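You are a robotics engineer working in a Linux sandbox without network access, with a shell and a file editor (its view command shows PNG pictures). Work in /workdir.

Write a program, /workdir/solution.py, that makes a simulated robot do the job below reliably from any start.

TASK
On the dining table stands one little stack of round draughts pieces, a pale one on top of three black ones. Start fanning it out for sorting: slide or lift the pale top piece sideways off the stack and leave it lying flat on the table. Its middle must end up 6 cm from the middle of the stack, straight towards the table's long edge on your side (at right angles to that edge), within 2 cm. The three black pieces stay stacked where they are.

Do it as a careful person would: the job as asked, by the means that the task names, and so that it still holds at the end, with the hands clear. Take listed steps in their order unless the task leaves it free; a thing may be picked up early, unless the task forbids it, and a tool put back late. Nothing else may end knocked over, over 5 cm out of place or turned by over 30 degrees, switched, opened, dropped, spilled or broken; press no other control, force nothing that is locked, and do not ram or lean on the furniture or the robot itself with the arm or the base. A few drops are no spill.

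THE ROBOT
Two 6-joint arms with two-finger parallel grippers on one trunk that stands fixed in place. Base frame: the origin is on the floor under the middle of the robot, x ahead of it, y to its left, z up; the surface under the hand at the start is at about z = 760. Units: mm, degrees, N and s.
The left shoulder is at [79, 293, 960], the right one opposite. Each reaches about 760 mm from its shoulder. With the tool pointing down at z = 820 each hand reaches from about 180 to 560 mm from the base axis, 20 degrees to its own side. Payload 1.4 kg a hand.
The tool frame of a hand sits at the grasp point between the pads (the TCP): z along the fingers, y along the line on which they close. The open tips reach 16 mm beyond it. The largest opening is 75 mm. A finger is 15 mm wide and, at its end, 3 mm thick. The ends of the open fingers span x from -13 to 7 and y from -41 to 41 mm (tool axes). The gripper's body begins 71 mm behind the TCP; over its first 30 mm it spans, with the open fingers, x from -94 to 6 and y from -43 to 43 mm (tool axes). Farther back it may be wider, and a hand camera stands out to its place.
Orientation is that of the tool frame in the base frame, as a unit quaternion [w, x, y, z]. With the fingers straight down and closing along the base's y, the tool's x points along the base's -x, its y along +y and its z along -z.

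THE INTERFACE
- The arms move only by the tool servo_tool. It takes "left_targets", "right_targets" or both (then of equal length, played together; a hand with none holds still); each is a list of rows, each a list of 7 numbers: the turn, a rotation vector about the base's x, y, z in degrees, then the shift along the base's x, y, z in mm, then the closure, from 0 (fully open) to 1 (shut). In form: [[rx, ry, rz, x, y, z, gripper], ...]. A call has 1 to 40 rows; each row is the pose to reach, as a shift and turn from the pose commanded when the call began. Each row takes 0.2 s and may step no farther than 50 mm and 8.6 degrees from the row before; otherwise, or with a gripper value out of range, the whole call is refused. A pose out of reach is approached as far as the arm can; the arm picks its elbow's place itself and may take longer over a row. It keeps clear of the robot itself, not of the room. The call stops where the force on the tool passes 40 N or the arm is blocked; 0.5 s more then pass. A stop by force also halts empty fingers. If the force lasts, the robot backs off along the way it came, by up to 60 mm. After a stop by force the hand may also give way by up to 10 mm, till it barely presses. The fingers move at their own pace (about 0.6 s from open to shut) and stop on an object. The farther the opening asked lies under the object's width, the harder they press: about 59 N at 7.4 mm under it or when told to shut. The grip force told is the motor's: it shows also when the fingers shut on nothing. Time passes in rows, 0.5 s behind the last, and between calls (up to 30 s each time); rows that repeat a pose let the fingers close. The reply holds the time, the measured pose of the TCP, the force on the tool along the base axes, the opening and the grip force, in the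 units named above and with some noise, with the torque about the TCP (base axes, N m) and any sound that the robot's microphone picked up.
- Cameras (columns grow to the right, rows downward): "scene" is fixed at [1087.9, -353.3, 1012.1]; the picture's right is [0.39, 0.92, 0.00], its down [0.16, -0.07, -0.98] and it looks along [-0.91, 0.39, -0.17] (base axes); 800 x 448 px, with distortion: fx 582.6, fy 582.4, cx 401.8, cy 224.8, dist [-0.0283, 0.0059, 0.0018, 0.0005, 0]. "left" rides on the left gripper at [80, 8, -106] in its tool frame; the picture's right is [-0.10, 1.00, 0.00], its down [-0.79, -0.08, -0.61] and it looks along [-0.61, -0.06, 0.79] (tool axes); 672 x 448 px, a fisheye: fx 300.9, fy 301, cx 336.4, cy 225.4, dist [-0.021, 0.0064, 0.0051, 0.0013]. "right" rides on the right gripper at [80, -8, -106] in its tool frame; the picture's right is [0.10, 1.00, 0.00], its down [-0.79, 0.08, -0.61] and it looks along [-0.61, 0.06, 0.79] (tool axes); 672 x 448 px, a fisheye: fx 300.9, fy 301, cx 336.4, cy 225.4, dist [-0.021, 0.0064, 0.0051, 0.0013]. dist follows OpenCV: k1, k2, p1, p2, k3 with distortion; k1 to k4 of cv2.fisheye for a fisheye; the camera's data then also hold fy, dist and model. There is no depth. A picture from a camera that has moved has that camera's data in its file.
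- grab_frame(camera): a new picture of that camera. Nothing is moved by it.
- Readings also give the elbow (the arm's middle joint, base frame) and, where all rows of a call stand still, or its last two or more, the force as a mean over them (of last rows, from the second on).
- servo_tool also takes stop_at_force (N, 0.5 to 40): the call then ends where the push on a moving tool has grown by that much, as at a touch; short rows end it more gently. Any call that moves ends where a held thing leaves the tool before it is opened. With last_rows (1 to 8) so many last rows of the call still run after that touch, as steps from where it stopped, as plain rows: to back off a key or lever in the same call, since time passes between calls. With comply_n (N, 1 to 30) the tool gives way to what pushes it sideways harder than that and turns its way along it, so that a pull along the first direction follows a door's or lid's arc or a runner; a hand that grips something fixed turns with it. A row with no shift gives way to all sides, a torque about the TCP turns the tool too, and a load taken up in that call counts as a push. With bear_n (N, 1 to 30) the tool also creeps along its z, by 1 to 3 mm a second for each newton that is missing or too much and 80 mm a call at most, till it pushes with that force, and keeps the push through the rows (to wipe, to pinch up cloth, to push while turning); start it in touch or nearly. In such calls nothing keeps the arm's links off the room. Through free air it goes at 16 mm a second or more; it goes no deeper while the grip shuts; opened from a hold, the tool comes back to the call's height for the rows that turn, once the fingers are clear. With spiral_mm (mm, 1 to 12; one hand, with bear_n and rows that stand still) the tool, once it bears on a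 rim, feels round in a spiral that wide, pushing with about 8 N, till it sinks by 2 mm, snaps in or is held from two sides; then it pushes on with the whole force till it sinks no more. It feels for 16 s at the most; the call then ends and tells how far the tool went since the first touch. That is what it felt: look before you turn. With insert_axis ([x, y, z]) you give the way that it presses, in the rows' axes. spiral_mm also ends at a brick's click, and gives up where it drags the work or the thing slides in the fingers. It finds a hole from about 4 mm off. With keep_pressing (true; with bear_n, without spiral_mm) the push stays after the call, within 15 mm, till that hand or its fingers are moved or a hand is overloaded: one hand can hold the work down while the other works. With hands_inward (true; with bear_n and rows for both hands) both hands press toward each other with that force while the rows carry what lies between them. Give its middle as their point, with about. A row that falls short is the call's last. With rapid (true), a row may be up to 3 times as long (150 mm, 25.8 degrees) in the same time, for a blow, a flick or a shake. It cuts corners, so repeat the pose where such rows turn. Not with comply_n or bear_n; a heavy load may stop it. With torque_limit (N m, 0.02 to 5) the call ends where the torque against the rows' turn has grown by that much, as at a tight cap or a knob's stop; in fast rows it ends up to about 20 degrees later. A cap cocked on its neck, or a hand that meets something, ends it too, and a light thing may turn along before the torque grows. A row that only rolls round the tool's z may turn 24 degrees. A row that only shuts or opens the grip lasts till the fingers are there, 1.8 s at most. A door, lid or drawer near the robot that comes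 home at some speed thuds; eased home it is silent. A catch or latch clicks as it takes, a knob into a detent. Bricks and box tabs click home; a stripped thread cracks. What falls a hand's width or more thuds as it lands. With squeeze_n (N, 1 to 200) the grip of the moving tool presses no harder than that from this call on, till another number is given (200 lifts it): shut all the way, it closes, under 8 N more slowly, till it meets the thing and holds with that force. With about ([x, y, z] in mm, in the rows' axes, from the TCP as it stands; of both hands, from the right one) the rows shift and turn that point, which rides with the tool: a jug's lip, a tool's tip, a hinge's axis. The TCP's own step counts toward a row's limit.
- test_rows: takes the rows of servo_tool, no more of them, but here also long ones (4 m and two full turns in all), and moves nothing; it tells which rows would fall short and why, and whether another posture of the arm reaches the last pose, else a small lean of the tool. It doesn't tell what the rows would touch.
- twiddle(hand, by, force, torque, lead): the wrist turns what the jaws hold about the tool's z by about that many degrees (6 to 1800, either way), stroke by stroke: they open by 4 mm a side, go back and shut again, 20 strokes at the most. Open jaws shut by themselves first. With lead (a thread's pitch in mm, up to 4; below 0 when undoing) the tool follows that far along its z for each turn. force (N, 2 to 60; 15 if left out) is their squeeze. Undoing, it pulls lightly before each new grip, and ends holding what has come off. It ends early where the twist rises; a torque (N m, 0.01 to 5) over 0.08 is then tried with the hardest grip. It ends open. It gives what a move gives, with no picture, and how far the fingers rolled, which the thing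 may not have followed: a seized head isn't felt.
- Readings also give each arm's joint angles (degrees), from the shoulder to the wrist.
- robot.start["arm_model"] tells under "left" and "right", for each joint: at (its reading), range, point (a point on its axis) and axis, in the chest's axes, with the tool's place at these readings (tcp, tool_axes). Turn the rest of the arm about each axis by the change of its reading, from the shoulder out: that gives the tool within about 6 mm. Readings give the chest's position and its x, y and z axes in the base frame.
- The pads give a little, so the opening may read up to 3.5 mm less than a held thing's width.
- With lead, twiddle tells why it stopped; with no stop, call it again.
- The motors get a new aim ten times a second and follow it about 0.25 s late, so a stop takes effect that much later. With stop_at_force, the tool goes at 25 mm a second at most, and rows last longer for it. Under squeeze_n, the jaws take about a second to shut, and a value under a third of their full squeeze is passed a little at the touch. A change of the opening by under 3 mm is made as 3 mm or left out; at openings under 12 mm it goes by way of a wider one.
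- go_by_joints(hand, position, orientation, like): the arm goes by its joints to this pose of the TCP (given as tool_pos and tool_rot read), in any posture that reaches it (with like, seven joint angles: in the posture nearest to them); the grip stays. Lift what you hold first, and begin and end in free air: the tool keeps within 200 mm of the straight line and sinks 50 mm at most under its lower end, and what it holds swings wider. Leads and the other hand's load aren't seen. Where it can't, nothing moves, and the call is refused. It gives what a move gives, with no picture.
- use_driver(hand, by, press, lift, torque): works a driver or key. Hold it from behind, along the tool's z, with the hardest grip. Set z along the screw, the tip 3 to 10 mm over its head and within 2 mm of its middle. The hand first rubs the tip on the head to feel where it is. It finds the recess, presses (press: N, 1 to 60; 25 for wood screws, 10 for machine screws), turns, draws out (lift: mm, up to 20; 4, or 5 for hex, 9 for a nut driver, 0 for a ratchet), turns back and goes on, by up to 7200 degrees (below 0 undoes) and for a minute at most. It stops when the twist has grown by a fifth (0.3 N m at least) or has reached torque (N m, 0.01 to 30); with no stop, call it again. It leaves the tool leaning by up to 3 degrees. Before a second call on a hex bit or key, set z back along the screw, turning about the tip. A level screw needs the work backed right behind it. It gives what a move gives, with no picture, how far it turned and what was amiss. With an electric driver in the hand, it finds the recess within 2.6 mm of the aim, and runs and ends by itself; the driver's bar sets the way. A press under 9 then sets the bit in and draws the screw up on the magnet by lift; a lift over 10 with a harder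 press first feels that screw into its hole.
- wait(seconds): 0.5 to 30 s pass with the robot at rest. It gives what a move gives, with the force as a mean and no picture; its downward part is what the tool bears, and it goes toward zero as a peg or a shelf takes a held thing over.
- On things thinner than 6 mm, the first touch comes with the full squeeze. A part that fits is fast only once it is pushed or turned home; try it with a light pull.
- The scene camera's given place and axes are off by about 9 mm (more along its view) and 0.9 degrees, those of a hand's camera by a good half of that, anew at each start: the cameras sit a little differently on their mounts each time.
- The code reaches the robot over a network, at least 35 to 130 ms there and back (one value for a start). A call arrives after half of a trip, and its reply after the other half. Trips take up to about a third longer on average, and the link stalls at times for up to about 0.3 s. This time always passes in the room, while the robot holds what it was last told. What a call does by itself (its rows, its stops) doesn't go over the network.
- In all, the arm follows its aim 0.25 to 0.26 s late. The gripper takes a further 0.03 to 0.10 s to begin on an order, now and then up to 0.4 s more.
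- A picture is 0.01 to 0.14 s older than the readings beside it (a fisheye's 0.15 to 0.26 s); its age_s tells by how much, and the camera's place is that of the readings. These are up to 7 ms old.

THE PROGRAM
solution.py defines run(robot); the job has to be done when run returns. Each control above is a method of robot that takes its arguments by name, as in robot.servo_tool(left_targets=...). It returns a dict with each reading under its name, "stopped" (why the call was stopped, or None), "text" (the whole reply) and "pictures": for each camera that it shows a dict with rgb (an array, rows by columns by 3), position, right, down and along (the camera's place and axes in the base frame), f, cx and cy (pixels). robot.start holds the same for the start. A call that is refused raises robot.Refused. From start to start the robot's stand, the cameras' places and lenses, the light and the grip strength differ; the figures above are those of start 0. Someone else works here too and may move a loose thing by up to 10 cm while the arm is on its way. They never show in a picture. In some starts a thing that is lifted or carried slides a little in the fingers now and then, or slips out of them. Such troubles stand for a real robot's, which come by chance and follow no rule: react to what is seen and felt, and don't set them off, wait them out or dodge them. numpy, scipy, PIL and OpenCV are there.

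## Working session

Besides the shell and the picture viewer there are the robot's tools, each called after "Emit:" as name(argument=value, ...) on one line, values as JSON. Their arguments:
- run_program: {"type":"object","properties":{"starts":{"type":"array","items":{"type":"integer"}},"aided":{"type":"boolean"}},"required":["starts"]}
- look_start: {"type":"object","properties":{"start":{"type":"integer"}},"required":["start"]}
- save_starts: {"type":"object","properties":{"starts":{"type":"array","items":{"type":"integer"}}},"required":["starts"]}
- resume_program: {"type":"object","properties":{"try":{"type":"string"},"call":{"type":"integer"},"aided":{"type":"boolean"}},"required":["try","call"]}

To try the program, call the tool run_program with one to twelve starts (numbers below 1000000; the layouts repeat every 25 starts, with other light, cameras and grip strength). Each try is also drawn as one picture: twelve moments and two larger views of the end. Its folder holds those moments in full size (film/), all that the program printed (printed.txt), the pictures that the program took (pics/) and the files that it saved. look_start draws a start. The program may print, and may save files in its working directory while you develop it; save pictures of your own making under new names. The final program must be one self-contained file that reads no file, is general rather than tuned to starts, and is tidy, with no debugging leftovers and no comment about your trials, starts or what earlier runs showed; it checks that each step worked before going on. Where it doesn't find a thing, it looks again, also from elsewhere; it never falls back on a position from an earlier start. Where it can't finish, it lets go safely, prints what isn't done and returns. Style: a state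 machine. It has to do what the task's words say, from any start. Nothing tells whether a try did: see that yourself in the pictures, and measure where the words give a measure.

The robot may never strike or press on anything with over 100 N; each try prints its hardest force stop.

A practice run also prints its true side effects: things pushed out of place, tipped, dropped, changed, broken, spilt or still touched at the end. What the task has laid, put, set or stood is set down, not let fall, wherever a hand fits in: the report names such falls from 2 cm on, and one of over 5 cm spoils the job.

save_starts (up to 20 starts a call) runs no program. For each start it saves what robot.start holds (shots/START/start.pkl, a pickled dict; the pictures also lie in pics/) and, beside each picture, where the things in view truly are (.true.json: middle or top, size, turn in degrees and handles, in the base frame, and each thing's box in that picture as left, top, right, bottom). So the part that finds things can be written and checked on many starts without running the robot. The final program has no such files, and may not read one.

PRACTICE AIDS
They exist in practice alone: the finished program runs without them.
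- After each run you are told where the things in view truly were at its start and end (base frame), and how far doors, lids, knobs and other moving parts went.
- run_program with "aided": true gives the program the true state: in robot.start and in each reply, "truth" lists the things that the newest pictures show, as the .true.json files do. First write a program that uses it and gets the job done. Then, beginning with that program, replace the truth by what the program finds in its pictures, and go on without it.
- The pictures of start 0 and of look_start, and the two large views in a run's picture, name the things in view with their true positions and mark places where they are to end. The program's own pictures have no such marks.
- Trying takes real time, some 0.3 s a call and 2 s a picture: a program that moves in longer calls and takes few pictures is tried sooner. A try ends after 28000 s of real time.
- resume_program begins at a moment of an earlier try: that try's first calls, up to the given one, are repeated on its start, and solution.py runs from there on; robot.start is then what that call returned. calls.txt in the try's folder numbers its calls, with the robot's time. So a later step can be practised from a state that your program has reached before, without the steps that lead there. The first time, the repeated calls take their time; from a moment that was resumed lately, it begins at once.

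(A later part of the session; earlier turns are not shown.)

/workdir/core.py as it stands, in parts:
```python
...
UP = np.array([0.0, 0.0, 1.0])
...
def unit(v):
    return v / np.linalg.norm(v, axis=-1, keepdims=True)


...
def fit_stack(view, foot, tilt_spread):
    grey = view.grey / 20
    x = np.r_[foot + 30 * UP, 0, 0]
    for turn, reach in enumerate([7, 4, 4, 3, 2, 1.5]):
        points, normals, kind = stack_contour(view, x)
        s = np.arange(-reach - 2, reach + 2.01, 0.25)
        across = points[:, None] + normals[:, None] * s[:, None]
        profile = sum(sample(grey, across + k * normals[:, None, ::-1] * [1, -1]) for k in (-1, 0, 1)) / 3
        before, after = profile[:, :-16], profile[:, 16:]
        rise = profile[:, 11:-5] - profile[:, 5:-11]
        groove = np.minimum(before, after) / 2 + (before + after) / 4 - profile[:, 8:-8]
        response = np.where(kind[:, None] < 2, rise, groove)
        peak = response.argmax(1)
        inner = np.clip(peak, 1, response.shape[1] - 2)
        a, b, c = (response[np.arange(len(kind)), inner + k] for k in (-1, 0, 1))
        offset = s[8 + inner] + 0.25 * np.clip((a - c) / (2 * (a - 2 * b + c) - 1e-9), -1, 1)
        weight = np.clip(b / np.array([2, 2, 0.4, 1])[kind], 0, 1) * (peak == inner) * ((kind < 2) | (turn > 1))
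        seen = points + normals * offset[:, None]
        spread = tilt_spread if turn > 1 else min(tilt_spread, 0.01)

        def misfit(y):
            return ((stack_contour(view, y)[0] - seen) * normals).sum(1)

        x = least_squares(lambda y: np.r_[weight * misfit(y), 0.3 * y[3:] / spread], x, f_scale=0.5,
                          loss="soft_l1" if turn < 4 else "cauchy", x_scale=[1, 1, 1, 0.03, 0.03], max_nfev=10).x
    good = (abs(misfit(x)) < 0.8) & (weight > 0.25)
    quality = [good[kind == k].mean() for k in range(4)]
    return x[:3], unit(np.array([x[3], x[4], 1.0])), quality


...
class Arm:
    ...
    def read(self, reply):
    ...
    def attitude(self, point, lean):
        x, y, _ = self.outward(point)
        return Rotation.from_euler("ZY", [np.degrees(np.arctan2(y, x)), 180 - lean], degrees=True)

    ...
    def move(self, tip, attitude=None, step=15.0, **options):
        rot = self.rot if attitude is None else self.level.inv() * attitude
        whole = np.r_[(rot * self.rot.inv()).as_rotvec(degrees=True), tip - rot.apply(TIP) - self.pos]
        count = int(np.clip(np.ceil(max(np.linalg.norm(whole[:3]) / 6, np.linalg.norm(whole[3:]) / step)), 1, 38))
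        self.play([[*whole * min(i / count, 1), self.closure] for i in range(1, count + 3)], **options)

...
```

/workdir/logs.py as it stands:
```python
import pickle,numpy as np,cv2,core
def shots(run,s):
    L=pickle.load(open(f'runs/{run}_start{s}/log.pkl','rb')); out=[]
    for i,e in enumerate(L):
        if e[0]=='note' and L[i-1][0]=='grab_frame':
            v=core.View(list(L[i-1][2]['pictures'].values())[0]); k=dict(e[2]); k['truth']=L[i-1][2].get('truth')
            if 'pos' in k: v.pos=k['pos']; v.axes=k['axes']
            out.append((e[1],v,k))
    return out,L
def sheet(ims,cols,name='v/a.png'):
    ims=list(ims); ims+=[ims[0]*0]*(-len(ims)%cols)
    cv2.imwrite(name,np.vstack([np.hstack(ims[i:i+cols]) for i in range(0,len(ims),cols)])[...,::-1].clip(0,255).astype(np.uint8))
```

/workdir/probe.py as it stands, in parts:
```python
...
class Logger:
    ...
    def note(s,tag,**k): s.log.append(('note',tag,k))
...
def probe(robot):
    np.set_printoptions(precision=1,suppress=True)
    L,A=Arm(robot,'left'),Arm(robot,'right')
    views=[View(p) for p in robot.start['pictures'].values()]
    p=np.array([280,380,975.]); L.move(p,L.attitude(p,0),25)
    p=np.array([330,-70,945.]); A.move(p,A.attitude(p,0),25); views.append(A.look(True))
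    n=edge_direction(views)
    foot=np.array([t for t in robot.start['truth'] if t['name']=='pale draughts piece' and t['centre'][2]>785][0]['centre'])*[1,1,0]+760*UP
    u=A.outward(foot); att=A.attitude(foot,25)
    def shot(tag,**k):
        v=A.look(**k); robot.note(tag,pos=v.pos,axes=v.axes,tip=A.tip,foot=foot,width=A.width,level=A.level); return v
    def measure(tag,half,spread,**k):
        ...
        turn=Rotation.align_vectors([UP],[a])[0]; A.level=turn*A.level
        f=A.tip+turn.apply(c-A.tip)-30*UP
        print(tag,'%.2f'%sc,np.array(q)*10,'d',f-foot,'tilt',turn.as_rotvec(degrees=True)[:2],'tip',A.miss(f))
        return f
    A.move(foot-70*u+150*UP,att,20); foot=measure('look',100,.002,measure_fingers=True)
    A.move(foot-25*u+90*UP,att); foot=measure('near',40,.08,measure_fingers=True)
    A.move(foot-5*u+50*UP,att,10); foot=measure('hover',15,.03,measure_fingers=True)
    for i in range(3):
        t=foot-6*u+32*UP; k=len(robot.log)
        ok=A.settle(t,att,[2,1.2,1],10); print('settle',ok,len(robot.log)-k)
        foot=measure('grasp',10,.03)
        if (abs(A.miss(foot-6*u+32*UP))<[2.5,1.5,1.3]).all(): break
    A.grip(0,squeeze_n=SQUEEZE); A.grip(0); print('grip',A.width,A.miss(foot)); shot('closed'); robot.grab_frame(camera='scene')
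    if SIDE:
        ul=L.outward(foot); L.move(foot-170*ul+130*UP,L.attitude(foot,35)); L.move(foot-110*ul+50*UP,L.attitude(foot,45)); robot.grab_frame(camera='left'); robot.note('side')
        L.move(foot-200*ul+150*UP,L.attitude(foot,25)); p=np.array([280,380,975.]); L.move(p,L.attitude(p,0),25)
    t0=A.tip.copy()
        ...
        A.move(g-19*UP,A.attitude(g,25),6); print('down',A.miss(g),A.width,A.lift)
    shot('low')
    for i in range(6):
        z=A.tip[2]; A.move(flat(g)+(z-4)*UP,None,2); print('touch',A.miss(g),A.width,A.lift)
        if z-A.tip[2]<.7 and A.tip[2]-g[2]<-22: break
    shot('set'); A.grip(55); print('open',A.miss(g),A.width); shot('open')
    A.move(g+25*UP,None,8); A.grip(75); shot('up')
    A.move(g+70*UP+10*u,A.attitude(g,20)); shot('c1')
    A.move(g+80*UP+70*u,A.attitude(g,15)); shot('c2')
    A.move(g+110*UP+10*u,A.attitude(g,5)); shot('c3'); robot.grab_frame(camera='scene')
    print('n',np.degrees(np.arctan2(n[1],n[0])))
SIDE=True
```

View /workdir/v/a.png

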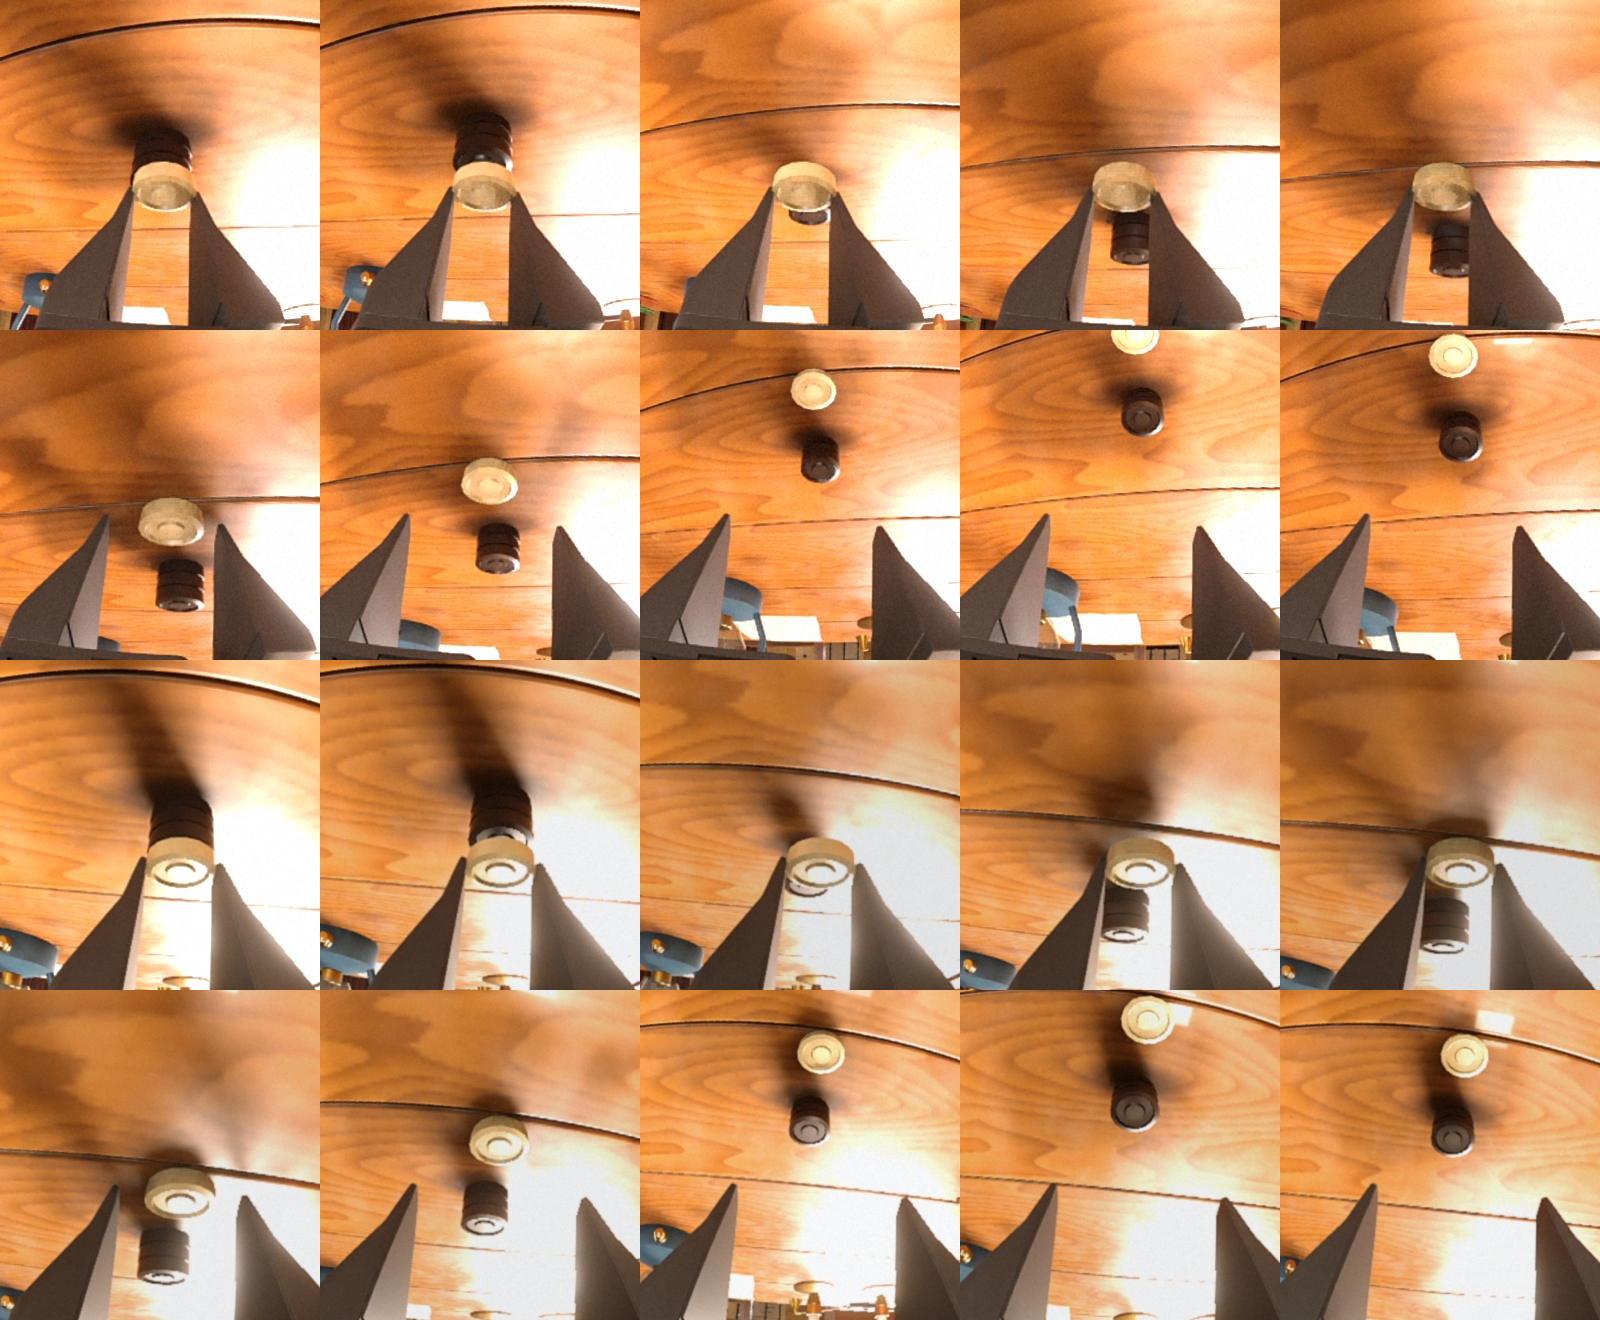

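View /workdir/v/b.png

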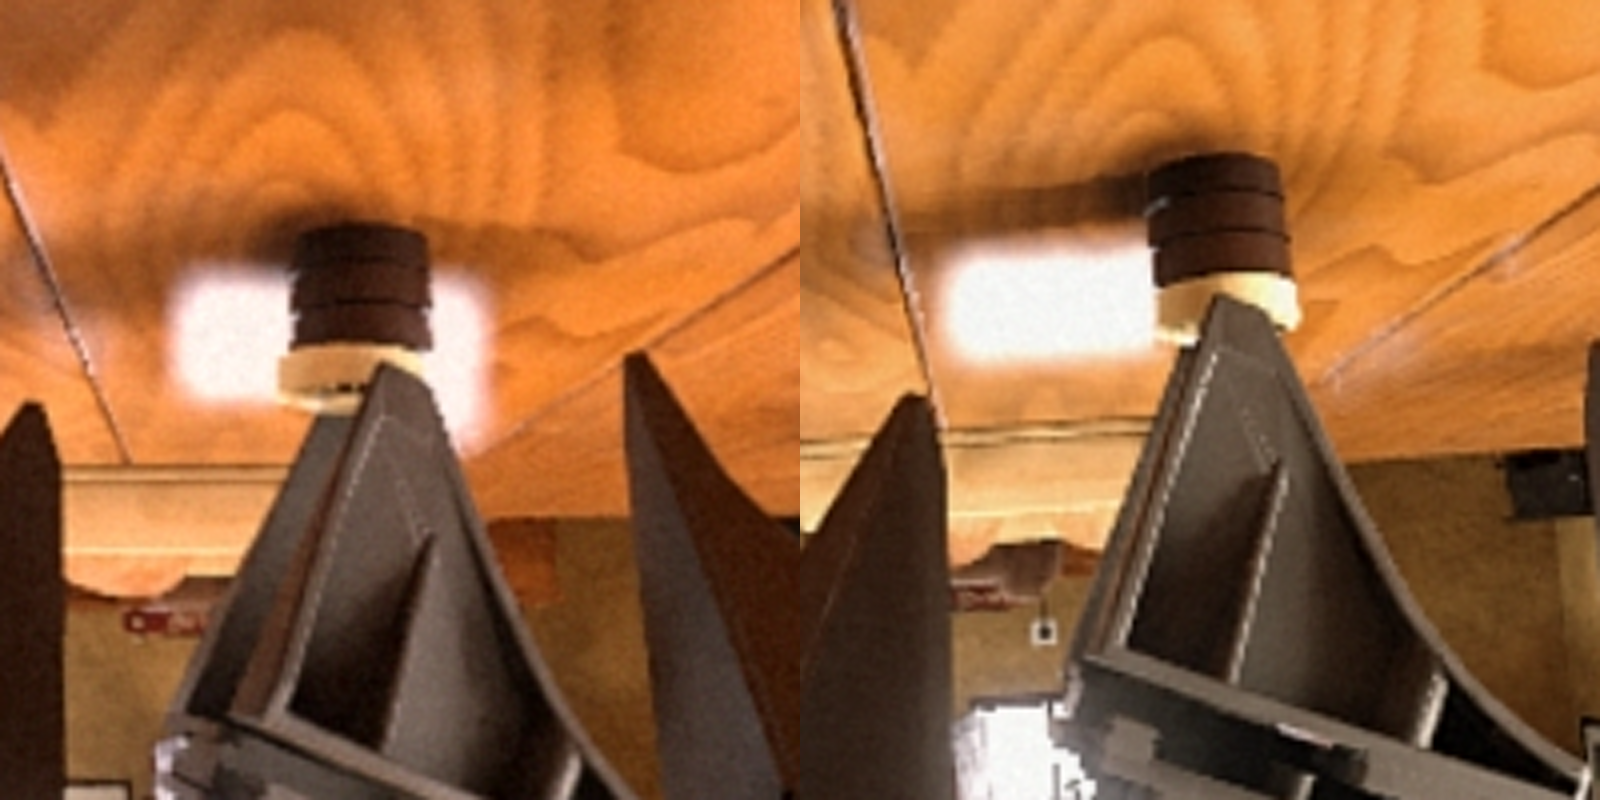

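```bash
cd /workdir && python - <<'E'
from logs import *
np.set_printoptions(precision=2,suppress=True,linewidth=200)
S,L=shots('007',1); prev=None; on=False
print(L[0][2]['arm_model']['right'])
for e in L:
    if e[0]=='note': print('   ',e[1]); on|=e[1]=='near'
    if e[0]=='servo_tool' and 'right_targets' in e[1]:
        j=np.array(e[2]['right_joint angles']); p=np.array(e[2]['right_tool_pos'])
        if on: print(np.array(e[1]['right_targets'][-1][:6]),(p-pp).round(1),(j-prev).round(1),np.array(e[2]['right_wrist_force']),e[2]['right_finger_force'])
        prev=j; pp=p
E
```

```text
{'at': [26.45, 29.43, 0.0, 80.73, 69.2, 90.42, 26.28], 'range': [[-148.0, 173.0], [-88.0, 118.0], [0.0, 0.0], [2.0, 175.0], [-88.0, 88.0], [2.0, 178.0], [-118.0, 118.0]], 'point': [[60.0, -300.0, -40.9], [77.9, -291.1, 0.0], [77.9, -291.1, 0.0], [194.0, -233.3, 229.9], [418.5, -121.6, 201.8], [454.6, -103.7, 128.3], [419.7, -121.3, 92.5]], 'axis': [[0.0, 0.0, 1.0], [-0.4454, 0.8953, 0.0], [0.0, 0.0, 0.0], [-0.4454, 0.8953, 0.0], [-0.4454, 0.8953, 0.0], [-0.8953, -0.4454, -0.0112], [0.0133, -0.0016, -0.9999]], 'slides': [False, False, False, False, False, False, False], 'tcp': [377.4, -121.7, -39.0], 'tool_axes': [[-0.9999, -0.003, -0.0133], [-0.003, 1.0, -0.0016], [0.0133, -0.0016, -0.9999]]}
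    look
    near
[  0.19   0.54  -0.4   12.38  15.   -45.81] [ 11.2  15.6 -47.2] [ 0.1  7.7  0.  -2.4 -5.1 -0.1  0.6] [-3.6 -4.1  0.2] 0.0
    hover
[  0.31   0.09   0.03  -0.14  -2.06 -14.59] [ 2.2  1.9 -9.5] [ 0.   0.7  0.   1.2 -2.8  0.   0.1] [-0.5 -1.2  1.9] 0.0
[-0.21  0.65  0.07 -2.34 -3.96 -5.09] [-3.4 -4.8 -9.8] [-0.2  0.1  0.   2.  -1.3 -0.4  0. ] [1.5 1.3 1.8] 0.1
[ 0.06 -0.03  0.18  1.06  0.84  4.71] [-1.3 -0.6  0.5] [-0.1 -0.1  0.  -0.2  0.6 -0.3 -0.3] [-3.8 -1.8 -0.9] 0.1
[ 0.2  -0.44 -0.2   2.36  1.44  4.21] [3.4 3.2 7. ] [ 0.   0.   0.  -1.4  0.8  0.   0. ] [-3.4 -2.  -1. ] 0.0
[-0.19 -0.1  -0.24 -1.04 -1.76 -2.79] [-0.7 -1.3 -3.4] [ 0.   0.   0.   0.7 -0.6  0.1  0.2] [1.9 2.3 0.8] 0.1
    grasp
[-0.13 -0.52  0.    1.82 -2.1   1.41] [-0.1 -1.7 -1. ] [-0.1  0.   0.   0.3 -0.1  0.  -0.3] [ 2.   4.1 -0.4] 0.1
[ 0.05 -0.53 -0.23  1.92 -0.4   2.41] [ 1.1 -2.2 -1.9] [-0.1  0.   0.   0.5 -0.4  0.5 -0.1] [ 0.8  1.9 -1.1] 0.1
[ 0.23 -0.25  0.11  0.82  1.8   4.31] [0.6 0.7 2.4] [ 0.  -0.1  0.  -0.5  0.5  0.   0. ] [-0.3 -0.4 -2.2] 0.0
[ 0.19 -0.14  0.13  0.22  1.1   1.91] [0.  0.2 0.3] [ 0.   0.   0.   0.   0.  -0.1  0. ] [-0.2  0.5 -2.7] 0.0
[ 0.19 -0.14  0.13  0.22  0.9   1.61] [0.1 0.6 0.8] [ 0.1  0.   0.  -0.1  0.   0.2  0. ] [ 0.  -1.1 -3. ] 0.1
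    grasp
[ 0.14  0.13  0.02 -0.89  0.88  1.55] [1.2 1.3 3.1] [ 0.  -0.3  0.  -0.1 -0.1 -0.1  0. ] [ 2.6  2.8 -1. ] 0.0
[-0.24  0.37  0.06 -2.09 -0.42 -1.55] [-2.1 -0.6 -0.5] [0.1 0.  0.  0.  0.5 0.  0.1] [-0.5 -0.2 -1.4] 0.1
[ 0.03  0.09 -0.01  0.01  0.18 -1.05] [ 0.2 -0.2  0.1] [-0.1  0.   0.   0.  -0.1  0.   0. ] [ 0.4  0.1 -1.6] 0.0
[ 0.03  0.09 -0.01 -0.19  0.38 -1.15] [-0.4  0.5 -0.1] [0.1 0.  0.  0.  0.  0.  0. ] [ 1.4  1.6 -0.3] 0.2
[ 0.03  0.09 -0.01  0.21 -0.12 -1.05] [0.3 0.  0. ] [0. 0. 0. 0. 0. 0. 0.] [ 1.9  2.5 -0.8] 0.1
[ 0.03  0.09 -0.01 -0.09 -0.12 -1.05] [0.9 0.3 0.1] [-0.1  0.   0.   0.  -0.2 -0.1  0. ] [ 0.7  1.2 -0.2] 0.0
[-0.11  0.15 -0.02 -0.99 -0.42 -1.15] [-0.4  0.7 -0.1] [ 0.1  0.   0.   0.  -0.2  0.   0. ] [ 2.   0.7 -0.7] 0.0
[-0.27  0.23 -0.08 -0.59 -1.12 -1.05] [-1.3 -1.6 -0.8] [-0.1  0.   0.   0.1  0.5 -0.1  0. ] [-1.4 -2.4 -0.1] 0.2
    grasp
[0. 0. 0. 0. 0. 0.] [-0.1  0.4  0.2] [ 0.1  0.   0.  -0.1  0.   0.   0. ] [-0.2  0.4 -0.2] 15.8
[0. 0. 0. 0. 0. 0.] [0. 0. 0.] [0. 0. 0. 0. 0. 0. 0.] [ 0.3  0.1 -0.1] 15.5
    closed
    side
[0. 0. 0. 0. 0. 9.] [-1.  -1.2  0.6] [ 0.  -0.1  0.   0.   0.4  0.   0. ] [ 0.2  0.3 -1.9] 15.2
[0.   0.   0.   1.02 1.24 8.41] [0.9 0.8 8.2] [ 0.  -0.2  0.  -1.7  2.2  0.   0. ] [-0.4 -0.5 -2.2] 16.0
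    lifted
[  0.7   -0.49   1.89 -41.87 -42.59  -0.03] [-40.5 -41.6   5. ] [  0.  -13.2   0.   22.   -9.4  -0.7  -0.8] [ 3.4  3.5 -0.9] 15.9
    carried
[  0.05  -0.4    0.74  -1.37  -0.99 -32.81] [ -0.5  -0.7 -24.7] [ 0.1  1.4  0.   4.6 -7.7 -0.2 -1.1] [-2.1 -4.  -0.3] 15.5
[-1.    1.09 -0.38 -0.87 -0.29 -8.11] [-1.5 -0.7 -9.6] [ 0.   1.7  0.  -0.7  0.4 -0.1  0. ] [-2.5 -3.2  0.9] 15.6
    low
[ 0.    0.    0.    0.59  0.35 -4.  ] [-0.4 -0.2 -1.7] [0.  0.2 0.  0.  0.  0.  0. ] [-2.3 -2.2  0.1] 15.6
[ 0.    0.    0.    1.04  0.61 -4.  ] [ 0.  -0.2 -5.8] [ 0.   0.9  0.  -0.1 -0.5  0.   0. ] [-3.  -3.1  1.2] 15.6
[ 0.    0.    0.    1.13  0.88 -4.  ] [ 2.2  1.6 -0.5] [-0.1  0.3  0.  -0.4 -0.2  0.   0. ] [-2.8 -3.7  2.9] 15.3
    set
[0. 0. 0. 0. 0. 0.] [ 1.3  1.7 -0.7] [ 0.   0.5  0.  -0.6  0.  -0.1  0. ] [-2.6 -2.4  1.1] 0.1
    open
[ 0.    0.    0.   -2.43 -2.48 54.19] [-4.6 -3.8 39.5] [ 0.1 -4.7  0.  -2.6  8.7  0.   0. ] [ 0.6 -0.9 -1.2] 0.0
[0. 0. 0. 0. 0. 0.] [-0.1  0.3  0.2] [ 0.1  0.   0.  -0.1  0.   0.1  0. ] [ 1.8  0.2 -1.6] 0.1
    up
[-2.81  2.42 -0.43 10.08  9.39 59.63] [11.9 11.7 72.8] [ -0.2   0.    0.  -18.   19.9  -0.1   0.4] [-4.1 -4.6 -1.1] 0.1
    c1
[-5.27  4.33  0.18 40.39 42.41 -3.16] [39.6 41.6  2.4] [ -0.1  31.1   0.  -57.9  32.4   0.   -0.2] [-4.5 -4.8 -1. ] 0.0
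    c2
[ -8.66   7.28   0.35 -38.49 -40.57  24.08] [-19.2 -19.9  -2.9] [ 0.2 -2.5  0.   4.8  3.6  0.4 -0.1] [-0.9 -1.3 -5.6] 0.0
    c3
```

```bash
cd /workdir && python - <<'E'
s=open('core.py').read()
s=s.replace("return x[:3], unit(np.array([x[3], x[4], 1.0])), quality","return view.pos + 0.977 * (x[:3] - view.pos), unit(np.array([x[3], x[4], 1.0])), quality")
open('core.py','w').write(s)
s=open('probe.py').read()
s=s.replace("foot-6*u+32*UP","foot-5.5*u+29*UP").replace("SIDE=True","SIDE=False")
s=s.replace("    np.set_printoptions(precision=1,suppress=True)\n","    np.set_printoptions(precision=1,suppress=True)\n    def print(*a): robot.note('print',text=' '.join(map(str,a)))\n")
s=s.replace("""    A.move(g+80*UP+70*u,A.attitude(g,15)); shot('c2')
    A.move(g+110*UP+10*u,A.attitude(g,5)); shot('c3'); robot.grab_frame(camera='scene')
""","""    A.move(g+120*UP-10*u,A.attitude(g,15)); shot('c2'); robot.grab_frame(camera='scene')
""")
open('probe.py','w').write(s)
E
cat core.py probe.py > solution.py; python -c "import solution"
```

```text
(no output)
```

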